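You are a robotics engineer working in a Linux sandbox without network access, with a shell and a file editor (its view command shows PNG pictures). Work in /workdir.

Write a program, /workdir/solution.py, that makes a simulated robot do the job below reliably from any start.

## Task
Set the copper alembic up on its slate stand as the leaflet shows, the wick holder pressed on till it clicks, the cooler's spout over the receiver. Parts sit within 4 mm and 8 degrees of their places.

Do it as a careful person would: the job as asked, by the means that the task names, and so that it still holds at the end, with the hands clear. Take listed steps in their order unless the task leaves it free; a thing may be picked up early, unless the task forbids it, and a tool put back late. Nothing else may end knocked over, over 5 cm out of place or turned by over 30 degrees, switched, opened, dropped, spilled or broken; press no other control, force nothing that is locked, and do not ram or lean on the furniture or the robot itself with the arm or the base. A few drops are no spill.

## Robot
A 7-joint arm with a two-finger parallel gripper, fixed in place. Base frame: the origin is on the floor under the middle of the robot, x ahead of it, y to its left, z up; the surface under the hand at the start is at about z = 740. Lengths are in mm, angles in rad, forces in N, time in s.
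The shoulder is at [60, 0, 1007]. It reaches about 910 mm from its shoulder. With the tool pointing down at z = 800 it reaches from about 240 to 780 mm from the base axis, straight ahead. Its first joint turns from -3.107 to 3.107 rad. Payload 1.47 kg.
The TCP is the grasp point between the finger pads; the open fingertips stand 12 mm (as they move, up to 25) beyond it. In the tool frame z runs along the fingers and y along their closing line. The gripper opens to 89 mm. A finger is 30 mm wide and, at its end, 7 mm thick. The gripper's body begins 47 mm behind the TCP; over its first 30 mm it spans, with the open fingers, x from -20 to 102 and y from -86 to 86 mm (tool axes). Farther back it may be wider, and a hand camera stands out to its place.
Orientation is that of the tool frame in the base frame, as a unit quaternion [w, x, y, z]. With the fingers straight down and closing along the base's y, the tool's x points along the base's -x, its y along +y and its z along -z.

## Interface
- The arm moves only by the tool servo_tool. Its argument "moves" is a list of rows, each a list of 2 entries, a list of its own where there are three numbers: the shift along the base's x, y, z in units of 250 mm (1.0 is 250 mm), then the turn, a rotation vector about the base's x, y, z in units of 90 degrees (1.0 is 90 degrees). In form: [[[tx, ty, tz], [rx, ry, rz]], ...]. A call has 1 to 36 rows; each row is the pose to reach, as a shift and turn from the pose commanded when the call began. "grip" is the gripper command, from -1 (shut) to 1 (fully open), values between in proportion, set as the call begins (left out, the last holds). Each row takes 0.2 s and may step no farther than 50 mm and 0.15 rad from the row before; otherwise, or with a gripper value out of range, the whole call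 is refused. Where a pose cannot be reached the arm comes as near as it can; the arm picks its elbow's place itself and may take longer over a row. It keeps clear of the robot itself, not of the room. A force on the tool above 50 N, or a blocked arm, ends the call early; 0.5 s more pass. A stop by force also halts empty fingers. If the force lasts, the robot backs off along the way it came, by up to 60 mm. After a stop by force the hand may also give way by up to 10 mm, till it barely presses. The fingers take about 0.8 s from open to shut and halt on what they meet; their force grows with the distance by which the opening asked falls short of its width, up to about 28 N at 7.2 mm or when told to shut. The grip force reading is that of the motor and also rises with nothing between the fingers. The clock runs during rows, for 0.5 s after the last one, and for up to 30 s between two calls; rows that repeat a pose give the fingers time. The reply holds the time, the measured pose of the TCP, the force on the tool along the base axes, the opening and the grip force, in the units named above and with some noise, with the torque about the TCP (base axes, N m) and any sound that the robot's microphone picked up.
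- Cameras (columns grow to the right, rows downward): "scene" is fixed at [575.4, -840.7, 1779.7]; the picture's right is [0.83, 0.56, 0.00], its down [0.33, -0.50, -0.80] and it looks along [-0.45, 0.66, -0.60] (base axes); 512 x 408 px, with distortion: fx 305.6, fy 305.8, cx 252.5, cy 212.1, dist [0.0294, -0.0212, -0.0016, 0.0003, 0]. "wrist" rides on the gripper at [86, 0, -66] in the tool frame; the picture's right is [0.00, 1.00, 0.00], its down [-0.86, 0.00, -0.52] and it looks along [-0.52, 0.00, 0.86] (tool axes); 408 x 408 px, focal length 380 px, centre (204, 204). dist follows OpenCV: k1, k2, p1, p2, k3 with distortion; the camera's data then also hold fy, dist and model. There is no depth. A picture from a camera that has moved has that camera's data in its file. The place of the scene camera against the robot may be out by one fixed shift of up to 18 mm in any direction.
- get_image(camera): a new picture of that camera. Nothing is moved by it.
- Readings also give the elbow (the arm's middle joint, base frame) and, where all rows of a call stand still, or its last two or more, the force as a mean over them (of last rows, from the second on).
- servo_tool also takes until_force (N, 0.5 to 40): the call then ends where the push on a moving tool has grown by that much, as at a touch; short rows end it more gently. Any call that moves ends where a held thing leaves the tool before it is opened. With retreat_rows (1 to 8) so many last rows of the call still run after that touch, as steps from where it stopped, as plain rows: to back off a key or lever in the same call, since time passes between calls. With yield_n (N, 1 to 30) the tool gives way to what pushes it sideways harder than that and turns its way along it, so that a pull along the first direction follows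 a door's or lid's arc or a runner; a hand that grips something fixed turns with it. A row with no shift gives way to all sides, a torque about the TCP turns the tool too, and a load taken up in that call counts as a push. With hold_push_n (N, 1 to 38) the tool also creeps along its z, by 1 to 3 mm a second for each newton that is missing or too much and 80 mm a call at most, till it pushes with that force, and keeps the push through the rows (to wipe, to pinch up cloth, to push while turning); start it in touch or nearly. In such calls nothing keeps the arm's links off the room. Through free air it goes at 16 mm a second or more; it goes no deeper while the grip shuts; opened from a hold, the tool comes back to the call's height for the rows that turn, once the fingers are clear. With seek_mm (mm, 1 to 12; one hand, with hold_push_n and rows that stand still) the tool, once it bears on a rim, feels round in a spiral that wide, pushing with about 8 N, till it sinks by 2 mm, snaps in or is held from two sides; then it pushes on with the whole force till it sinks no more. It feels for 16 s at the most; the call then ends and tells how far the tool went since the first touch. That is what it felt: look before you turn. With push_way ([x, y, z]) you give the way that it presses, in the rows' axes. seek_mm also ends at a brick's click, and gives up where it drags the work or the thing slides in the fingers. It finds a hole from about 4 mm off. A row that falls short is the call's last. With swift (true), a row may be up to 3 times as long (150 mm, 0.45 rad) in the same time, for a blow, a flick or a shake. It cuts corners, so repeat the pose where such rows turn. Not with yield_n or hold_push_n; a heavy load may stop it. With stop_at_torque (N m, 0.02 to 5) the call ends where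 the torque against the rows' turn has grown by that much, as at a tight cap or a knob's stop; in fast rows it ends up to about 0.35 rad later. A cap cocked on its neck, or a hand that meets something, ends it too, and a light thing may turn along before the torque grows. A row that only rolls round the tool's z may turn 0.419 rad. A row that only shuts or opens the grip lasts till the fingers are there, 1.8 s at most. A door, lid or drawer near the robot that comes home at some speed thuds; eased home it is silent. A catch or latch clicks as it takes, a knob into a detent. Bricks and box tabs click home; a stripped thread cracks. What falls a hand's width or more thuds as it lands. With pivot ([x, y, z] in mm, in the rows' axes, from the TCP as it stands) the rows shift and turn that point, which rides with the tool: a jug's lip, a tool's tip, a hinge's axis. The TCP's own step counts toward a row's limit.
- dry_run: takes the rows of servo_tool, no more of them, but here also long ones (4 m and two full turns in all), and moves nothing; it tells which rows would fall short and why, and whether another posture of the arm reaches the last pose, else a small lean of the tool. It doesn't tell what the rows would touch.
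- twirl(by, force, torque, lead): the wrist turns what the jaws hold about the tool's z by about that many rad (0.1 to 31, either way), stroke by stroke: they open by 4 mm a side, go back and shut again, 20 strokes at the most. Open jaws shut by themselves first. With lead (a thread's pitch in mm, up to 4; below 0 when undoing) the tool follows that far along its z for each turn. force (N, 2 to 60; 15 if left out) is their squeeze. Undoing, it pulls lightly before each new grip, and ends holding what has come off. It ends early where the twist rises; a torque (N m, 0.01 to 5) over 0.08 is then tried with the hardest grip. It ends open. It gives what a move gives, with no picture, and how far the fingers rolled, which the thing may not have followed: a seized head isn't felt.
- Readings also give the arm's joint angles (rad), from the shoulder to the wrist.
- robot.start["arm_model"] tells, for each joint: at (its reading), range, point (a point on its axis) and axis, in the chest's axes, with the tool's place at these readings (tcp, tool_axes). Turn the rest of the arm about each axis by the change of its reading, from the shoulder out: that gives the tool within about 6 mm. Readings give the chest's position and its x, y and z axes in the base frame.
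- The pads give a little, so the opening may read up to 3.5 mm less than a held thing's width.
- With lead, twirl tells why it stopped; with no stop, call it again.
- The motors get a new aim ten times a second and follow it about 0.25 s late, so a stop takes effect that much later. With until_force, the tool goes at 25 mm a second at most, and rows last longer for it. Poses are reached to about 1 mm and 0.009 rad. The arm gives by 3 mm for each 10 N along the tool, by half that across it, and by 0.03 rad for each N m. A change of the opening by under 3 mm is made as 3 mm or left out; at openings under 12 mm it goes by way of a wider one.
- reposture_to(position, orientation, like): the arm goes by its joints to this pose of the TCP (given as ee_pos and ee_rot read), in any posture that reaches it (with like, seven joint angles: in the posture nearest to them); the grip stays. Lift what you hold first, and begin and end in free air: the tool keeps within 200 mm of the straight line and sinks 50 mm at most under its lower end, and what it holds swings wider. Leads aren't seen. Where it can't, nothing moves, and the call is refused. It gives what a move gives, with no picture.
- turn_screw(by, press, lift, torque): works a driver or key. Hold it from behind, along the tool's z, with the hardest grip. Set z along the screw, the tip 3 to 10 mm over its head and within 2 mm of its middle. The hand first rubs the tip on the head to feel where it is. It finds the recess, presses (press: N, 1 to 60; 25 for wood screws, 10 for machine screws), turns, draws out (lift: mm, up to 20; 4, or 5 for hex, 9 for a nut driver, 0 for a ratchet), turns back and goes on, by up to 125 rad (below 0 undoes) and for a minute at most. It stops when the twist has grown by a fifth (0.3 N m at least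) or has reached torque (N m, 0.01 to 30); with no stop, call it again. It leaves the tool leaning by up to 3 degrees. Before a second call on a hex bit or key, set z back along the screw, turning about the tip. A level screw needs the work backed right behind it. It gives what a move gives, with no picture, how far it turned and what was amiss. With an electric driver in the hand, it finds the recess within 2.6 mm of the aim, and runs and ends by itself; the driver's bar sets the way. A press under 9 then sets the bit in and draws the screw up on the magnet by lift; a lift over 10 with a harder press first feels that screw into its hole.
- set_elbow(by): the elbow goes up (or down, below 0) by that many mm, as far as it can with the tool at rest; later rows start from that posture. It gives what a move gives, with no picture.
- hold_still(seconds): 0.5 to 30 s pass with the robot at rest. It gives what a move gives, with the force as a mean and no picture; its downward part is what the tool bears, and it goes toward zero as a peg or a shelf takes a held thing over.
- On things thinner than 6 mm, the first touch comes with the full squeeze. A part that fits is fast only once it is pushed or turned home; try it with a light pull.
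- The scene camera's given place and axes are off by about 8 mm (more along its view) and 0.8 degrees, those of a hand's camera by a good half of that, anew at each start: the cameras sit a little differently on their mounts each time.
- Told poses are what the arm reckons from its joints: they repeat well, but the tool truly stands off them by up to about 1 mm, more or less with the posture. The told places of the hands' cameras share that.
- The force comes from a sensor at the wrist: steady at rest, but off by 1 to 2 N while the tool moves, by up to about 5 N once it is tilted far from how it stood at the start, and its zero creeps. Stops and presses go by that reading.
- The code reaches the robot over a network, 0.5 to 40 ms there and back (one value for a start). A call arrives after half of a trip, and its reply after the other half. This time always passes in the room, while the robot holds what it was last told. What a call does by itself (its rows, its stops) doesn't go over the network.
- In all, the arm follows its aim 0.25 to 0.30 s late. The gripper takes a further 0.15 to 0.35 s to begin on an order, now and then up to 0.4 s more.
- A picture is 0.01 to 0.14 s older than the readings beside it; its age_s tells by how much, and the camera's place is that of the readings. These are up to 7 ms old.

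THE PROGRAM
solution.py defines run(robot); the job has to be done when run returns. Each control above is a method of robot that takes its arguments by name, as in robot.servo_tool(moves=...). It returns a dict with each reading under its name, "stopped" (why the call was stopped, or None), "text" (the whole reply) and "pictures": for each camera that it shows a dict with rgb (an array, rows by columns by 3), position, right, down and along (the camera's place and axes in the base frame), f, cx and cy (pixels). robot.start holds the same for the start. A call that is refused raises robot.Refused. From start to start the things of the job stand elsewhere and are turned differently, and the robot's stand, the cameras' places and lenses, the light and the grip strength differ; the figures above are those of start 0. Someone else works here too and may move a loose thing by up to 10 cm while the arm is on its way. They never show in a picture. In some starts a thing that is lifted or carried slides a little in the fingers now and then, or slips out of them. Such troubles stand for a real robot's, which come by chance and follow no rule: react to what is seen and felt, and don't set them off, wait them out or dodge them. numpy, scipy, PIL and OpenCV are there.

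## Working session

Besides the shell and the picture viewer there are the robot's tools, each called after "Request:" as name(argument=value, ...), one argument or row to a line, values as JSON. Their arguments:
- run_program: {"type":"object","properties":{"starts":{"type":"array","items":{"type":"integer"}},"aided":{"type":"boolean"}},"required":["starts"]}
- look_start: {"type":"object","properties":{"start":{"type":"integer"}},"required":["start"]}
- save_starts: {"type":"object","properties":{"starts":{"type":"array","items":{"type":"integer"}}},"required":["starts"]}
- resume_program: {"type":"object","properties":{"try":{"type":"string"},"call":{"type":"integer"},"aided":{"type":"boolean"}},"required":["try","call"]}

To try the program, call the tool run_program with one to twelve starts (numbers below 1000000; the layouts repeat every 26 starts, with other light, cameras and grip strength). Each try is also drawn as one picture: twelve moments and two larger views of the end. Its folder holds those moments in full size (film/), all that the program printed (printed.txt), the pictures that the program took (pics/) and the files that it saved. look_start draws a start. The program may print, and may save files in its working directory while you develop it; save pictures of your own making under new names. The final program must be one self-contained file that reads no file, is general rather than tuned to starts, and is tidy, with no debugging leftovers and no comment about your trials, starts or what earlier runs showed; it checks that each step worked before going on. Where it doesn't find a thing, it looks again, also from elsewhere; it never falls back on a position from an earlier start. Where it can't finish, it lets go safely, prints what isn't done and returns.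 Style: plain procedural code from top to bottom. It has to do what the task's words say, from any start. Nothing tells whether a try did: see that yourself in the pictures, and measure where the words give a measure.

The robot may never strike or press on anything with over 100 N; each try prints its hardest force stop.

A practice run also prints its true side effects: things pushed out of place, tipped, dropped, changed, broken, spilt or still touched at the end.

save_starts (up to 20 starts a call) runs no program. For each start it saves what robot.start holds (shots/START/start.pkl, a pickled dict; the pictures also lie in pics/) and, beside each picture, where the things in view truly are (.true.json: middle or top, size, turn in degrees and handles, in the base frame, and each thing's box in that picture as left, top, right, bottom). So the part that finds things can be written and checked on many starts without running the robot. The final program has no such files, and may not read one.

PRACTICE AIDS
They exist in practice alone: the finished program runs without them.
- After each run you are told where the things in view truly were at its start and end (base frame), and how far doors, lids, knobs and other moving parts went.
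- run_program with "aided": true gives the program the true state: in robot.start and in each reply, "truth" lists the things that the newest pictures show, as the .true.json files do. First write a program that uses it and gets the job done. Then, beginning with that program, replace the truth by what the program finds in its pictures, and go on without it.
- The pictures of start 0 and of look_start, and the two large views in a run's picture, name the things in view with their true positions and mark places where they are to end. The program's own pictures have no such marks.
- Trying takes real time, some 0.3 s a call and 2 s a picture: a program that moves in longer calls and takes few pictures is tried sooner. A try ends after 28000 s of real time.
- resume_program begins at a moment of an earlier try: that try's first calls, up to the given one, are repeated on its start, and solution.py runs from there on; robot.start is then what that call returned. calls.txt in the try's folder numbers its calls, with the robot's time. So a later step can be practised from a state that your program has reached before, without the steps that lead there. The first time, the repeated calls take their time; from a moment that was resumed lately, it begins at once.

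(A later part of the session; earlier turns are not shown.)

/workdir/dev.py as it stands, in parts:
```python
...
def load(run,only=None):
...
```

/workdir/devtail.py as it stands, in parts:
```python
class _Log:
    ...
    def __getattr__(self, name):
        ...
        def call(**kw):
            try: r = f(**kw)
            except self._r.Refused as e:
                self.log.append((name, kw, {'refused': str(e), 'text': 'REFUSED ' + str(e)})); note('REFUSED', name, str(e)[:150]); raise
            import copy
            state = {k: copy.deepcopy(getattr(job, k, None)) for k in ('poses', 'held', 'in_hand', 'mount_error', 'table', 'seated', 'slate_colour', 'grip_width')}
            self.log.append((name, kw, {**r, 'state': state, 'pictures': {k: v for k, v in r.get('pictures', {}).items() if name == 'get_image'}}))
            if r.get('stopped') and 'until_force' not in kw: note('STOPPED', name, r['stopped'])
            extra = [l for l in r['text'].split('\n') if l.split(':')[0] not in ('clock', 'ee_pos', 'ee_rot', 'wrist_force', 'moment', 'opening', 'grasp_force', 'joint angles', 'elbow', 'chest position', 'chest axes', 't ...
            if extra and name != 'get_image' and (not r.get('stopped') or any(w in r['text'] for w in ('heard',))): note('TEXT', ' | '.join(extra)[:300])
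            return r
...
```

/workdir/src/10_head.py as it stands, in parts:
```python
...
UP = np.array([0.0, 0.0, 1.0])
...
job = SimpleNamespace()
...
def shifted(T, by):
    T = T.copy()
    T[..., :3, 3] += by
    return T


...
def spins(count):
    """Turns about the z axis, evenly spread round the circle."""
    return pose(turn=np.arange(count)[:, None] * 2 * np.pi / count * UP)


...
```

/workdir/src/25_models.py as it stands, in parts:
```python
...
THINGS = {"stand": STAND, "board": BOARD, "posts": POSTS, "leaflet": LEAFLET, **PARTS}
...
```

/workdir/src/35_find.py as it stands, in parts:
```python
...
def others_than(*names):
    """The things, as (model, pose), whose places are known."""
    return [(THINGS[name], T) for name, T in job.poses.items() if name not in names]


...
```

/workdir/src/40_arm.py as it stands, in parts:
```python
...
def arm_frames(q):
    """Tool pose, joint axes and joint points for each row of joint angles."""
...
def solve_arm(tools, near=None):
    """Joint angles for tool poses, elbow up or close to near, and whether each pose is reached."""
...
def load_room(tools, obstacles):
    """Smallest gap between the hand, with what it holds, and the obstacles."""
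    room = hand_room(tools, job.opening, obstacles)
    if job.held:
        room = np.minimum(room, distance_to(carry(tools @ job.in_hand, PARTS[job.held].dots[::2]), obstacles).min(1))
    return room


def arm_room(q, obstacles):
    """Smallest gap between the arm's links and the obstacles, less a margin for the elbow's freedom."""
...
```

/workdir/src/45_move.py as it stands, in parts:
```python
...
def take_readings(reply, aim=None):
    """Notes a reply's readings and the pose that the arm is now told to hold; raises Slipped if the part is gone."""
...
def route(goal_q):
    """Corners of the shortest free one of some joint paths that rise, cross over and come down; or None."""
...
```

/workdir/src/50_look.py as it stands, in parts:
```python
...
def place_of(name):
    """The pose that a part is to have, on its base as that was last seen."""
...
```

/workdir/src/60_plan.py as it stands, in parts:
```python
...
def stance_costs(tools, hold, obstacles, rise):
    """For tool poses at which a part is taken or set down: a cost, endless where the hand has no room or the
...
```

View /workdir/v/a.png

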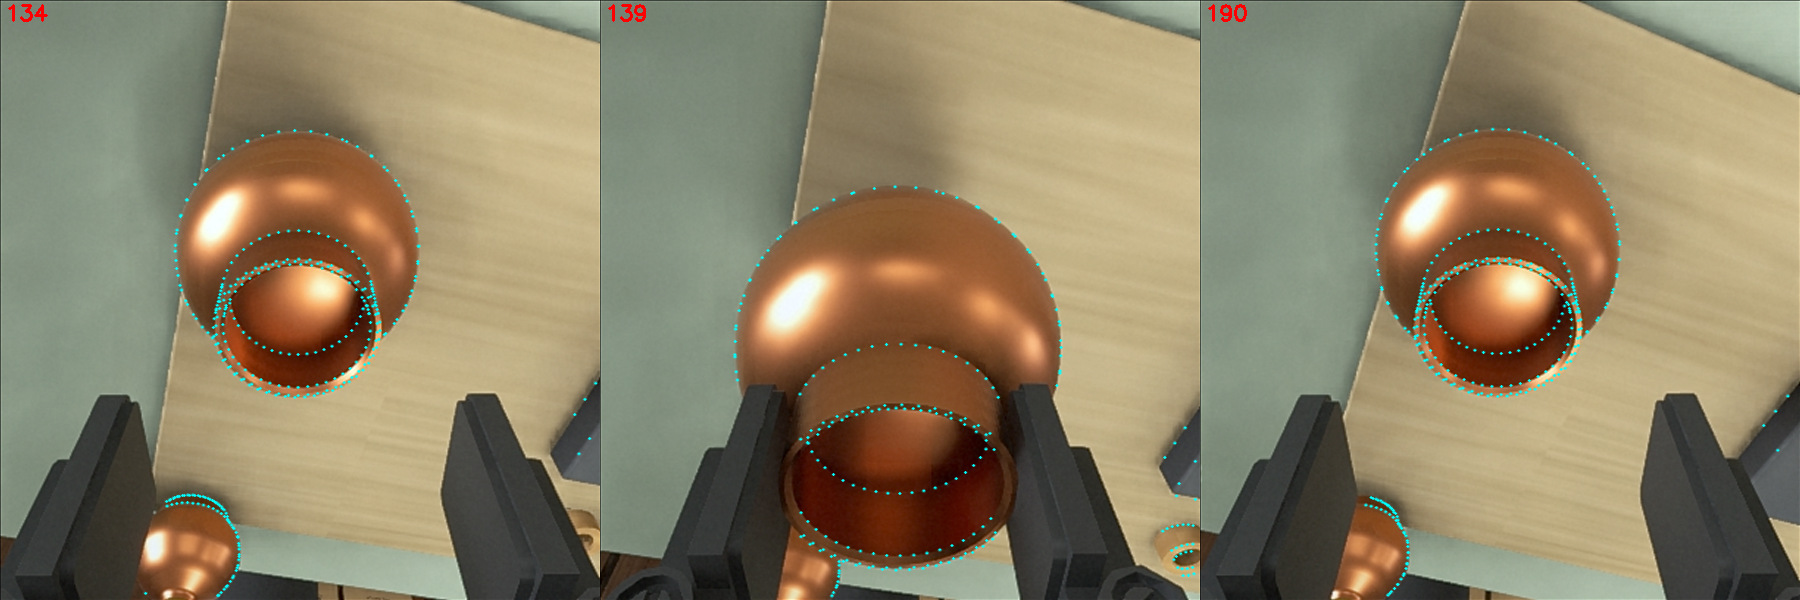

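```bash
cd /workdir && export OMP_NUM_THREADS=1 && cat >> dev.py <<'P'
def restore(run,call):
    """job as it was just before the given call"""
    V,T=load(run,lambda i:call-12<=i<call); L=job.log
    job.held=None
    for n,k,r in L[:call]:
        if 'ee_pos' in r: take_readings(r)
    s=L[min(call,len(L)-1)][2].get('state') or L[call-1][2]['state']
    for k,v in s.items(): setattr(job,k,v)
    return V
P
sed -i "s/'slate_colour', 'grip_width')/'slate_colour', 'grip_width', 'hold', 'rested', 'last_down')/" devtail.py
python3 - <<'P'
exec(open('dev.py').read())
V=restore('015_start25',236)
job.hold=SimpleNamespace(width=13,gape=17)
print(job.held,job.tool[:3,3],job.q)
places=place_of('herb insert')@spins(24); tools=places@np.linalg.inv(job.in_hand)
cost,q=stance_costs(tools,job.hold,others_than(),60); print(cost)
i=(cost+0.03*np.abs(q-job.q).sum(1)).argmin(); hover=shifted(tools[i],60*UP); gq=solve_arm(hover[None],q[i])[0][0]
print(hover[:3,3],gq,route(gq))
old=path_is_free
def path_is_free(path,obstacles):
    path = np.r_[path, (path[1:] + path[:-1]) / 2]
    tools = arm_frames(path)[0]
    a,b=load_room(tools, obstacles), arm_room(path, obstacles) + 20
    room=np.minimum(a,b)
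    needed = np.full(len(path), 25.0)
    for end in (0, len(path) // 2):
        away = np.linalg.norm(tools[:, :3, 3] - tools[end, :3, 3], axis=1)
        needed = np.minimum(needed, room[end] - 2 + 0.15 * away)
    k=(room-needed).argmin(); print(len(path),k,tools[k,:3,3],a[k].round(1),b[k].round(1),needed[k].round(1),room[0].round(1),room[len(path)//2].round(1))
    return False
route(gq)
for n,T in job.poses.items(): print(n,T[:3,3],load_room(job.tool[None],[(THINGS[n],T)]))
P
```

```text
herb insert [494.9 459.  863.4] [ 0.79  0.65  0.02  1.43 -0.02  1.06 -0.76]
[0.12 0.12 0.13 0.13 0.14 0.14 0.15 0.15 0.16 0.17 0.42  inf  inf 0.62 0.35 0.16 0.16 0.15 0.15 0.14 0.14 0.13 0.13 0.12]
[ 449.39  371.8  1048.37] [ 0.76  0.21  0.    1.55  0.    1.39 -0.56] None
13 11 [ 466.17  397.29 1006.6 ] -11.8 95.3 25.0 22.5 24.0
23 1 [499.82 463.8  894.56] 23.5 74.0 25.0 22.5 24.0
25 5 [ 446.95  407.88 1020.69] -3.2 111.8 25.0 22.5 24.0
25 1 [502.3  466.47 895.56] 24.0 73.0 25.0 22.5 24.0
27 20 [ 453.65  413.08 1002.91] -14.2 96.9 25.0 22.5 24.0
35 1 [499.82 463.8  894.56] 23.5 74.0 25.0 22.5 24.0
27 5 [ 457.76  419.05 1024.93] 7.6 114.8 25.0 22.5 24.0
31 5 [ 467.14  428.75 1027.51] 19.0 116.7 25.0 22.5 24.0
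37 1 [502.3  466.47 895.56] 24.0 73.0 25.0 22.5 24.0
37 5 [427.5  387.08 987.99] -15.8 83.3 25.0 22.5 24.0
39 6 [450.77 413.99 988.04] -13.8 78.0 25.0 22.5 24.0
85 65 [330.62 265.69 913.86] -69.9 -42.0 25.0 22.5 24.0
87 67 [332.45 265.54 918.93] -73.9 -35.0 25.0 22.5 24.0
37 5 [ 429.49  388.77 1007.17] -15.8 101.6 25.0 22.5 24.0
47 1 [499.82 463.8  894.56] 23.5 74.0 25.0 22.5 24.0
41 5 [ 439.9   399.57 1011.81] -11.8 104.2 25.0 22.5 24.0
85 23 [327.42 275.56 895.4 ] -59.8 -21.5 25.0 22.5 24.0
49 31 [ 449.04  411.98 1003.9 ] -14.2 99.7 25.0 22.5 24.0
43 5 [ 450.41  410.73 1021.01] -0.8 111.9 25.0 22.5 24.0
51 1 [502.3  466.47 895.56] 24.0 73.0 25.0 22.5 24.0
79 55 [329.38 283.2  868.13] -58.1 -9.6 25.0 22.5 24.0
49 5 [ 466.15  427.3  1019.54] 16.0 109.1 25.0 22.5 24.0
97 64 [329.38 283.2  868.13] -58.1 -9.6 25.0 22.5 24.0
101 57 [558.5  289.62 851.39] -14.8 60.4 25.0 22.5 24.0
103 63 [477.77 258.39 902.35] -37.8 57.8 25.0 22.5 24.0
109 22 [320.99 273.23 896.18] -53.5 -24.8 25.0 22.5 24.0
141 93 [338.19 249.86 885.92] -73.2 -33.4 25.0 22.5 24.0
171 109 [340.57 261.29 922.06] -71.5 -18.5 25.0 22.5 24.0
249 19 [341.64 259.17 885.47] -73.1 -35.8 25.0 22.5 24.0
293 130 [342.22 272.13 924.94] -68.2 17.5 25.0 22.5 24.0
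211 107 [520.9  418.64 849.34] -12.8 60.0 25.0 22.5 24.0
301 173 [335.35 247.18 875.45] -71.8 -44.0 25.0 22.5 24.0
267 155 [329.15 252.44 876.3 ] -69.8 -44.0 25.0 22.5 24.0
265 1 [518.88 432.83 864.54] -9.8 58.7 25.0 22.5 24.0
271 108 [361.35 269.19 993.36] -19.2 59.9 25.0 22.5 24.0
241 122 [528.85 417.93 861.66] -10.8 67.7 25.0 22.5 24.0
stand [509.05 311.6  752.29] [35.09]
board [508.72 311.52 752.29] [44.74]
posts [508.72 311.52 752.29] [23.]
leaflet [675.15 511.46 740.37] [56.74]
pipe [579.96 375.66 755.22] [27.]
dome [407.7  513.46 752.25] [55.25]
cooler [738.61 238.23 752.46] [56.74]
coil [702.3   56.01 752.66] [56.74]
receiver [518.56 132.32 752.5 ] [56.74]
burner [448.54 371.14 769.87] [55.27]
wick holder [448.79 371.76 795.39] [56.74]
stove [447.79 370.78 769.84] [48.26]
boiler [449.22 370.78 827.91] [35.99]
column [449.23 371.08 900.03] [25.71]
```

```bash
cd /workdir && wc -l src/*.py && cat src/10_head.py src/20_shapes.py src/25_models.py
```

```text
  102 src/10_head.py
  204 src/20_shapes.py
   89 src/25_models.py
  191 src/30_see.py
  289 src/35_find.py
  125 src/40_arm.py
  143 src/45_move.py
  201 src/50_look.py
  170 src/60_plan.py
  286 src/70_work.py
 1800 total
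"""Sets the copper alembic up on its slate stand, part by part, in the order of the leaflet.

Everything is found with the wrist camera by fitting the parts' known shapes to the edges in
its pictures. Lengths are in mm; poses are 4 x 4 matrices in the base frame.
"""
import functools
from types import SimpleNamespace

import cv2
import numpy as np
from scipy import ndimage
from scipy.spatial import cKDTree
from scipy.spatial.transform import Rotation

UP = np.array([0.0, 0.0, 1.0])
TABLE_Z = 740.0
BOARD_THICKNESS = 12.0
FULL_OPENING = 88.8
STRAIGHT_ELBOW = 0.6
STANDOFF = 55.0
HOVER = 24.0
GIVE = np.array([0.15, 0.15, 0.3])
LIKELY = 0.65
COLOURS = ["copper", "brass", "bluish", "busy", "black"]

job = SimpleNamespace()


class Trouble(Exception):
    """A step did not work out; the message says which."""


class Slipped(Trouble):
    """The fingers have lost the part."""


# ---------------------------------------------------------------- poses

def unit(v):
    return v / (np.linalg.norm(v, axis=-1, keepdims=True) + 1e-12)


def pose(place=(0, 0, 0), turn=(0, 0, 0)):
    """Pose, or stack of poses, from places and rotation vectors."""
    place, turn = np.broadcast_arrays(np.asarray(place, float), np.asarray(turn, float))
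    T = np.zeros(place.shape[:-1] + (4, 4))
    T[..., :3, :3] = Rotation.from_rotvec(turn.reshape(-1, 3).copy()).as_matrix().reshape(T[..., :3, :3].shape)
    T[..., :3, 3] = place
    T[..., 3, 3] = 1
    return T


def carry(T, points):
    """Points of a frame, expressed in the frame that T is given in."""
    points = np.asarray(points, float)
    moved = points @ np.swapaxes(T[..., :3, :3], -1, -2)
    return moved + (T[..., :3, 3] if points.ndim == 1 or T.ndim == 2 else T[..., None, :3, 3])


def shifted(T, by):
    T = T.copy()
    T[..., :3, 3] += by
    return T


def nudged(T, step, pivot):
    """T shifted by step[:3] and turned by step[3:] about the pivot."""
    return pose(pivot + step[:3], step[3:]) @ shifted(T, -pivot)


def turn_between(A, B):
    """Rotation vector, in base axes, that takes pose A's axes to B's."""
    return Rotation.from_matrix(B[..., :3, :3] @ np.swapaxes(A[..., :3, :3], -1, -2)).as_rotvec()


def angle_between(a, b):
    return np.arccos(np.clip((unit(a) * unit(b)).sum(-1), -1, 1))


def tilt_of(T):
    return np.degrees(angle_between(T[..., :3, 2], UP))


def heading_of(T):
    return np.arctan2(T[..., 1, 0], T[..., 0, 0])


def leaning(lean, heading):
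    """Rotation vectors that tip the vertical by lean toward the compass direction heading."""
    lean, heading = np.broadcast_arrays(lean, heading)
    return np.stack([-np.sin(heading) * lean, np.cos(heading) * lean, 0.0 * lean], -1)


def spins(count):
    """Turns about the z axis, evenly spread round the circle."""
    return pose(turn=np.arange(count)[:, None] * 2 * np.pi / count * UP)


def combinations(*ranges):
    return [a.ravel() for a in np.meshgrid(*ranges, indexing="ij")]


# ---------------------------------------------------------------- shapes

def piece(kind, **fields):
    empty = np.zeros((0, 3))
    blank = dict(clear=False, skin=None, crease=empty, crease_way=empty, crease_normal=empty)
    return SimpleNamespace(kind=kind, **{**blank, **fields})


def gap_map(section):
    """Distance from a turned piece, its hollows filled, by radius and height in half millimetres."""
    filled = np.maximum.accumulate(section[:, ::-1], axis=1)[:, ::-1]
    filled = np.pad(filled, ((160, 160), (0, 160))) > 0
    return (ndimage.distance_transform_edt(~filled) - ndimage.distance_transform_edt(filled))[::2, ::2] / 4


def turned(outline, at=(0, 0, 0), clear=False):
    """A lathe-turned piece. Its outline runs (radius, height) outward from the foot, up and back in;
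    a word in it names the material from there on. A clear piece hides nothing."""
    corners, materials = [], []
    for entry in outline:
        if isinstance(entry, str):
            material = entry
        else:
            corners.append(entry)
            materials.append(material)
    corners, materials = np.array(corners, float), np.array(materials[1:])
    ways = np.diff(corners, axis=0)
    normals = unit(ways[:, ::-1] * [1, -1])
    sharp = (angle_between(normals[:-1], normals[1:]) > 0.55) | (materials[:-1] != materials[1:])
    blend = np.r_[normals[:1], unit(normals[:-1] + normals[1:]), normals[-1:]]
    is_crease = np.r_[True, sharp, True]
    rows, smooth = [], []
    for i, way in enumerate(ways):
        count = int(np.ceil(np.linalg.norm(way) / 2.2))
        share = (np.arange(count)[:, None] + 0.5) / count
        first, last = (normals[i] if is_crease[j] else blend[j] for j in (i, i + 1))
        rows.append(np.c_[corners[i] + share * way, unit(first + share * (last - first))])
        smooth += [True] * (count - 1) + [not is_crease[i + 1]]
    rows = np.concatenate(rows)

    def spun(flat, count):
        turn = np.arange(count) * 2 * np.pi / count
        r, z = np.broadcast_arrays(flat[..., :1], flat[..., 1:] + 0 * turn)
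        return np.stack([r * np.cos(turn), r * np.sin(turn), z], -1)

    circles = [(corners[i], blend[i], max(16, int(2.2 * corners[i, 0])))
               for i in np.flatnonzero(is_crease & (corners[:, 0] > 1))]
    section = np.zeros((int(corners[:, 1].max() * 4) + 3, int(corners[:, 0].max() * 4) + 3), np.uint8)
    cv2.fillPoly(section, [np.rint(corners * 4).astype(np.int32)], 1)
    around = 48 if corners[:, 0].max() > 12 else 24
    return piece("turned", at=np.array(at, float), corners=corners, section=section, materials=materials, clear=clear,
                 gaps=gap_map(section), skin=spun(rows[:, :2], around) + at, skin_normal=spun(rows[:, 2:], around),
                 smooth=np.array(smooth[:-1]),
                 crease=np.concatenate([spun(c, n) for c, _, n in circles]) + at,
                 crease_way=np.concatenate([np.cross(UP, spun(np.array([1.0, 0]), n)) for _, _, n in circles]),
                 crease_normal=np.concatenate([spun(b, n) for _, b, n in circles]))


def tube(material, radius, path):
    """A thin tube along a path of (x, z) points."""
    path = np.array(path, float)
    run = np.r_[0, np.cumsum(np.linalg.norm(np.diff(path, axis=0), axis=1))]
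    at = np.linspace(1, run[-1] - 1, int(run[-1] / 2))
    centres = np.c_[np.interp(at, run, path[:, 0]), 0 * at, np.interp(at, run, path[:, 1])]
    across = np.cross(unit(np.gradient(centres, axis=0)), [0, 1, 0])
    turn = np.arange(16)[:, None] * np.pi / 8
    normals = across[:, None] * np.cos(turn) + np.sin(turn) * [0, 1, 0]
    return piece("tube", centres=centres, radius=radius, skin=centres[:, None] + radius * normals, skin_normal=normals,
                 smooth=np.zeros(len(at) - 1, bool), material=material, tree=cKDTree(centres))


def slab(low, high):
    """A box, seen by its top and bottom edges."""
    low, high = np.array(low, float), np.array(high, float)
    points, ways, normals = [], [], []
    for long, side, level in zip(*combinations([0, 1], [0, 1], [0, 1])):
        line = np.tile([low, high][level], (int((high - low)[long] / 5), 1))
        line[:, long] = np.linspace(low[long] + 3, high[long] - 3, len(line))
        line[:, 1 - long] = [low, high][side][1 - long]
        points.append(line)
        ways.append(0 * line + np.eye(3)[long])
        normals.append(0 * line + unit(np.eye(3)[1 - long] * (2 * side - 1) + UP))
    return piece("slab", low=low, high=high, crease=np.concatenate(points), crease_way=np.concatenate(ways),
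                 crease_normal=np.concatenate(normals))


def surface_dots(shape, count):
    """Evenly spread dots on the outside of a piece, its mouths capped: places, normals, materials, area of each."""
    if shape.kind == "tube":
        rows = np.linspace(0, len(shape.skin) - 1, count // 2).astype(int)
        columns = 7 * np.arange(len(rows)) % 16
        area = 4 * np.pi * shape.radius * len(shape.skin) / len(rows)
        return shape.skin[rows, columns], shape.skin_normal[rows, columns], [shape.material] * len(rows), area
    heights = shape.corners[:, 1]
    last = heights.argmax()
    first = np.flatnonzero(heights[:last] == heights.min())[-1]
    corners = np.r_[[[0, heights.min()]], shape.corners[first:last + 1], [[0, heights.max()]]]
    materials = shape.materials[np.clip(np.arange(first - 1, last + 1), 0, last - 1)]
    fine = np.linspace(0, len(corners) - 1, 50 * (len(corners) - 1) + 1)
    r, z = (np.interp(fine, np.arange(len(corners)), corners[:, k]) for k in (0, 1))
    areas = np.cumsum(np.pi * (r[1:] + r[:-1]) * np.hypot(np.diff(r), np.diff(z)))
    at = np.searchsorted(areas, (np.arange(count) + 0.5) / count * areas[-1])
    turn = np.arange(count) * 2.39996
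    outward = np.c_[np.cos(turn), np.sin(turn), 0 * turn]
    normals = unit(outward * np.diff(z)[at, None] - UP * np.diff(r)[at, None])
    return shape.at + outward * r[at, None] + UP * z[at, None], normals, materials[at // 50], areas[-1] / count


def model(*pieces, **fields):
    """A rigid thing made of pieces, with dots on its surface and the ball that holds it."""
    dots, normals, materials, areas = [], [], [], []
    for shape in pieces:
        if shape.kind == "slab":
            found = np.stack(combinations(*zip(shape.low, shape.high)), 1), np.zeros((8, 3)), ["plain"] * 8, 0.0
        else:
            found = surface_dots(shape, 260 if shape is pieces[0] else 50)
        for collected, new in zip((dots, normals, materials), found):
            collected.append(new)
        areas += [found[3]] * len(found[0])
    dots = np.concatenate(dots)
    middle = UP * (dots[:, 2].min() + dots[:, 2].max()) / 2
    looks = ["busy" if m in ("steel", "glass") else m for m in np.concatenate(materials)]
    colours = np.array([COLOURS.index(look) if look in COLOURS else -1 for look in looks])
    return SimpleNamespace(pieces=pieces, dots=dots, normals=np.concatenate(normals), areas=np.array(areas),
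                           colours=colours, colour=np.bincount(colours + 1, minlength=2)[1:].argmax(), middle=middle,
                           size=np.linalg.norm(dots - middle, axis=1).max() + 1, **fields)


def gap_to(shape, points):
    """Distance of points (model frame) from a piece; below zero inside it."""
    if shape.kind == "slab":
        over = np.maximum(shape.low - points, points - shape.high)
        return np.linalg.norm(np.maximum(over, 0), axis=1) + np.minimum(over.max(1), 0)
    if shape.kind == "tube":
        return shape.tree.query(points)[0] - shape.radius
    local = points - shape.at
    cell = np.c_[2 * local[:, 2] + 80.5, 2 * np.hypot(local[:, 0], local[:, 1]) + 0.5]
    within = np.clip(cell, 0, np.array(shape.gaps.shape) - 1)
    return shape.gaps[tuple(within.astype(int).T)] + np.abs(cell - within).max(1) / 3


def is_inside(shape, points):
    if shape.kind == "slab":
        return ((points > shape.low) & (points < shape.high)).all(-1)
    local = points - shape.at
    rows, columns = shape.section.shape
    r = np.minimum(np.hypot(local[..., 0], local[..., 1]) * 4 + 0.5, columns - 1).astype(int)
    z = np.clip(local[..., 2] * 4 + 0.5, -1, rows - 1).astype(int)
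    return shape.section[z, r] > 0


def is_hidden(thing, points, eye):
    """Which points (model frame) the model's own solid hides from the eye."""
    hidden = np.zeros(len(points), bool)
    rays = unit(eye - points)
    for shape in thing.pieces:
        if shape.kind == "tube" or shape.clear:
            continue
        if shape.kind == "slab":
            centre, size = (shape.low + shape.high) / 2, np.linalg.norm(shape.high - shape.low) / 2
            steps = np.array([1.5, 4, 9, 20, 45])
        else:
            radius, height = shape.corners.max(0)
            foot = shape.corners[:, 1].min()
            centre, size = shape.at + UP * (height + foot) / 2, np.hypot(radius, (height - foot) / 2)
            steps = np.arange(0, 2 * size, 1.4)
        nearest = ((centre - points) * rays).sum(1)
        miss = np.linalg.norm(centre - points - nearest[:, None] * rays, axis=1)
        test = np.flatnonzero((miss < size) & (nearest > -size) & ~hidden)
        begin = np.maximum(nearest[test] - size, 0)[:, None]
        samples = points[test, None] + (begin + steps)[..., None] * rays[test, None]
        hidden[test] = is_inside(shape, samples).any(1)
    return hidden


def visible_edges(thing, eye):
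    """Points on the creases and outlines that the eye (model frame) sees, each with the normal
    of the plane through the eye that touches the edge there."""
    points, planes, normals = [], [], []
    for shape in thing.pieces:
        across = unit(np.cross(shape.crease_way, shape.crease - eye))
        points.append(shape.crease)
        planes.append(across * np.where((across * shape.crease_normal).sum(1, keepdims=True) < 0, -1, 1))
        normals.append(shape.crease_normal)
        if shape.skin is None:
            continue
        facing = ((eye - shape.skin) * shape.skin_normal).sum(2)
        for axis in (0, 1):
            beside = np.roll(facing, -1, axis)
            flips = facing * beside < 0
            if axis == 0:
                flips &= np.r_[shape.smooth, False][:, None]
            i, j = np.nonzero(flips)
            k, m = (i + 1, j) if axis == 0 else (i, (j + 1) % facing.shape[1])
            share = (facing[i, j] / (facing[i, j] - beside[i, j]))[:, None]
            normal = unit(shape.skin_normal[i, j] * (1 - share) + shape.skin_normal[k, m] * share)
            points.append(shape.skin[i, j] * (1 - share) + shape.skin[k, m] * share)
            planes.append(normal)
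            normals.append(normal)
    points, planes, normals = (np.concatenate(a) for a in (points, planes, normals))
    seen = ~is_hidden(thing, points + 0.5 * normals, eye)
    return points[seen], planes[seen]


# ---------------------------------------------------------------- the kit

SLATE = 17.5


def ring(inner, outer, top, chamfer, along):
    return turned(["brass", (inner, SLATE), (outer, SLATE), (outer, top), (inner + chamfer, top),
                   (inner, top - chamfer), (inner, SLATE)], (along, 0, 0))


def pipe_end(along, level):
    return turned(["brass", (0, 0), (3, 0), (4, 1.5), (4, 13), (6.9, 13), (6.9, 18.3), (4.8, 18.3)], (along, 0, level))


def post(along, top):
    return turned(["wood", (0, 0), (10.9, 0), (10.9, top), (0, top)], (along, 95, 0))


STAND = model(
    slab((-139.6, -54.6, 1), (139.6, 54.6, SLATE)),
    ring(21, 24.6, 24, 1.2, -85), ring(29.5, 34.1, 27, 2, -85), ring(19.2, 22.6, 26, 1.2, 105),
    turned(["brass", (0, SLATE), (22, SLATE), (22, 23.8), (10.9, 23.8), (10.9, 80.3), (34, 80.3), (34, 99), (31.8, 99),
            (29.7, 97), (29.7, 85.3), (0, 85.3)], (45, 0, 0)))
BOARD = model(slab((-340, -150, -12), (340, 130, 0)))
WICK_REST = turned(["wood", (7.8, 0), (14, 0), (14, 12), (7.8, 12), (7.8, 0)], (-100, -105, 0))
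POSTS = model(post(-60, 86.3), post(70, 16.3), WICK_REST)
PIPE_ON_BOARD = pose([5, 95, 3.3])
LEAFLET = model(slab((-210, 0, -40), (210, 297, 0)))
LEAFLET_SLOPE = np.radians(63)

# The parts, in the leaflet's order. A part's origin is the middle of its foot; zones are the stretches
# (radius, from height, to height) where the fingers may take it; it rests on a base at the given place,
# which it enters by depth.
PARTS = {
    "burner": model(
        turned(["bluish", (0, 0), (20, 0), (20, 18), (11, 24), "glass", (11, 32), (7.7, 32), (7.5, 24)], clear=True),
        turned(["bluish", (0, 2), (18, 2), (18, 14.5), (0, 14.5)]),
        zones=[(20, 1, 18), (11, 24, 32)], base="stand", place=(-85, 0, SLATE), depth=7),
    "wick holder": model(
        turned(["brass", (0, 0), (6, 0), (7, 1), (7, 6.5), (11, 6.5), (11, 15), (10, 16), (3, 16), "cotton", (3, 23),
                (0, 23)]),
        zones=[(11, 6.5, 15)], base="burner", place=(0, 0, 25.5), depth=6.5),
    "stove": model(
        turned(["black", (26, 0), (28.5, 0), (28.5, 64), (27.2, 64), (25.8, 62.5), (26, 0)]),
        zones=[(28, 2, 64)], base="stand", place=(-85, 0, SLATE), depth=10),
    "boiler": model(
        turned(["copper", (0, 0), (23.5, 0), (25, 1.6), (25, 6), (31, 6), (37.2, 14), (40.3, 22), (41.9, 30),
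                (41.6, 38), (39.7, 46), (35.5, 54), (29.2, 60), (22.9, 64.2), (22.9, 82), (22.2, 82), (20.5, 80.3),
                (20.5, 64), (0, 64)]),
        zones=[(23, 64.5, 82)], base="stove", place=(0, 0, 58), depth=6),
    "column": model(
        turned(["copper", (0, 0), (18.1, 0), (19.5, 1.4), (19.5, 10), "brass", (24.9, 10), (24.9, 14), (22.9, 14),
                "copper", (22.9, 58), (21.8, 58), (20.3, 56.5), (20.3, 22), (0, 22)]),
        zones=[(23, 14.5, 58)], base="boiler", place=(0, 0, 72), depth=10),
    "herb insert": model(
        turned(["steel", (0, 0), (18.1, 0), (19.1, 1), (19.1, 22.1), (18, 22.1), "bluish", (18, 23.3), (2.4, 23.3),
                "steel", (2.4, 40), (6.5, 40), (6.5, 51), (5.5, 52), (0, 52)]),
        zones=[(6.5, 40, 51.5), (19, 1, 22)], base="column", place=(0, 0, 22), depth=36),
    "dome": model(
        turned(["copper", (0, 30), (16.7, 22), (16.7, 0), (18.3, 0), (19.7, 1.4), (19.7, 9), (22.9, 9), (27.1, 15),
                (28.1, 21), (28.1, 27), (25.7, 33), (21.7, 39), (15.3, 45), (10.2, 49), (8.1, 51.8), "brass",
                (8.1, 65.9), (6.6, 65.9), (4.6, 63.9), (4.6, 51.8), (0, 51.8)]),
        zones=[(8, 52, 66), (28, 19, 28)], base="column", place=(0, 0, 49), depth=9),
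    "receiver": model(
        turned(["glass", (0, 0), (18.1, 0), (18.1, 20.1), "bluish", (18.1, 32), "glass", (18.1, 50), (15.5, 50),
                (15.5, 3), (0, 3)]),
        zones=[(18, 2, 50)], base="stand", place=(105, 0, SLATE), depth=9),
    "cooler": model(
        turned(["copper", (0, 0), (28, 0), (29, 1), (29, 74), (27.5, 74), (26.1, 72.5), (26.1, 4.2), (0, 4.2)]),
        tube("brass", 2.8, [(29, 9.5), (52, 7.2), (57.7, 2.7)]),
        zones=[(29, 25, 74)], base="stand", place=(45, 0, 85.3), depth=14),
    "coil": model(
        turned(["copper", (0, 0), (23.5, 0), (24.5, 1), (24.5, 4.1), (24.3, 7), (24.3, 58), (23.3, 60), (21.3, 61),
                (18.3, 58), (4.9, 58), (4.9, 82.2), "brass", (8.1, 82.2), (8.1, 104.1), (6.6, 104.1), (4.6, 102.1),
                (4.6, 88), (0, 88)]),
        zones=[(8, 82.5, 104)], base="cooler", place=(0, 0, 4.2), depth=70),
    "pipe": model(
        tube("copper", 4.8, [(-65, 88), (-65, 105.3), (-62, 113.6), (-53.1, 117.6), (-30.3, 117.6), (58, 66.6),
                             (62.9, 61), (65, 55), (65, 18)]),
        pipe_end(-65, 70), pipe_end(65, 0),
        zones=[], base="coil", place=(-65, 0, 91), depth=13),
}
SPOUT = model(PARTS["cooler"].pieces[1])
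THINGS = {"stand": STAND, "board": BOARD, "posts": POSTS, "leaflet": LEAFLET, **PARTS}
KEYED = ("cooler", "pipe")
COVERS = {"burner": "stove", "wick holder": "stove", "herb insert": "dome"}
ROUND_PARTS = [name for name in PARTS if name != "pipe"]
LOOKALIKES = [("copper", ["boiler", "column", "dome", "cooler", "coil"]), ("black", ["stove"]),
              ("bluish", ["burner", "herb insert", "receiver"]), ("brass", ["wick holder"]), ("busy", ROUND_PARTS)]
```

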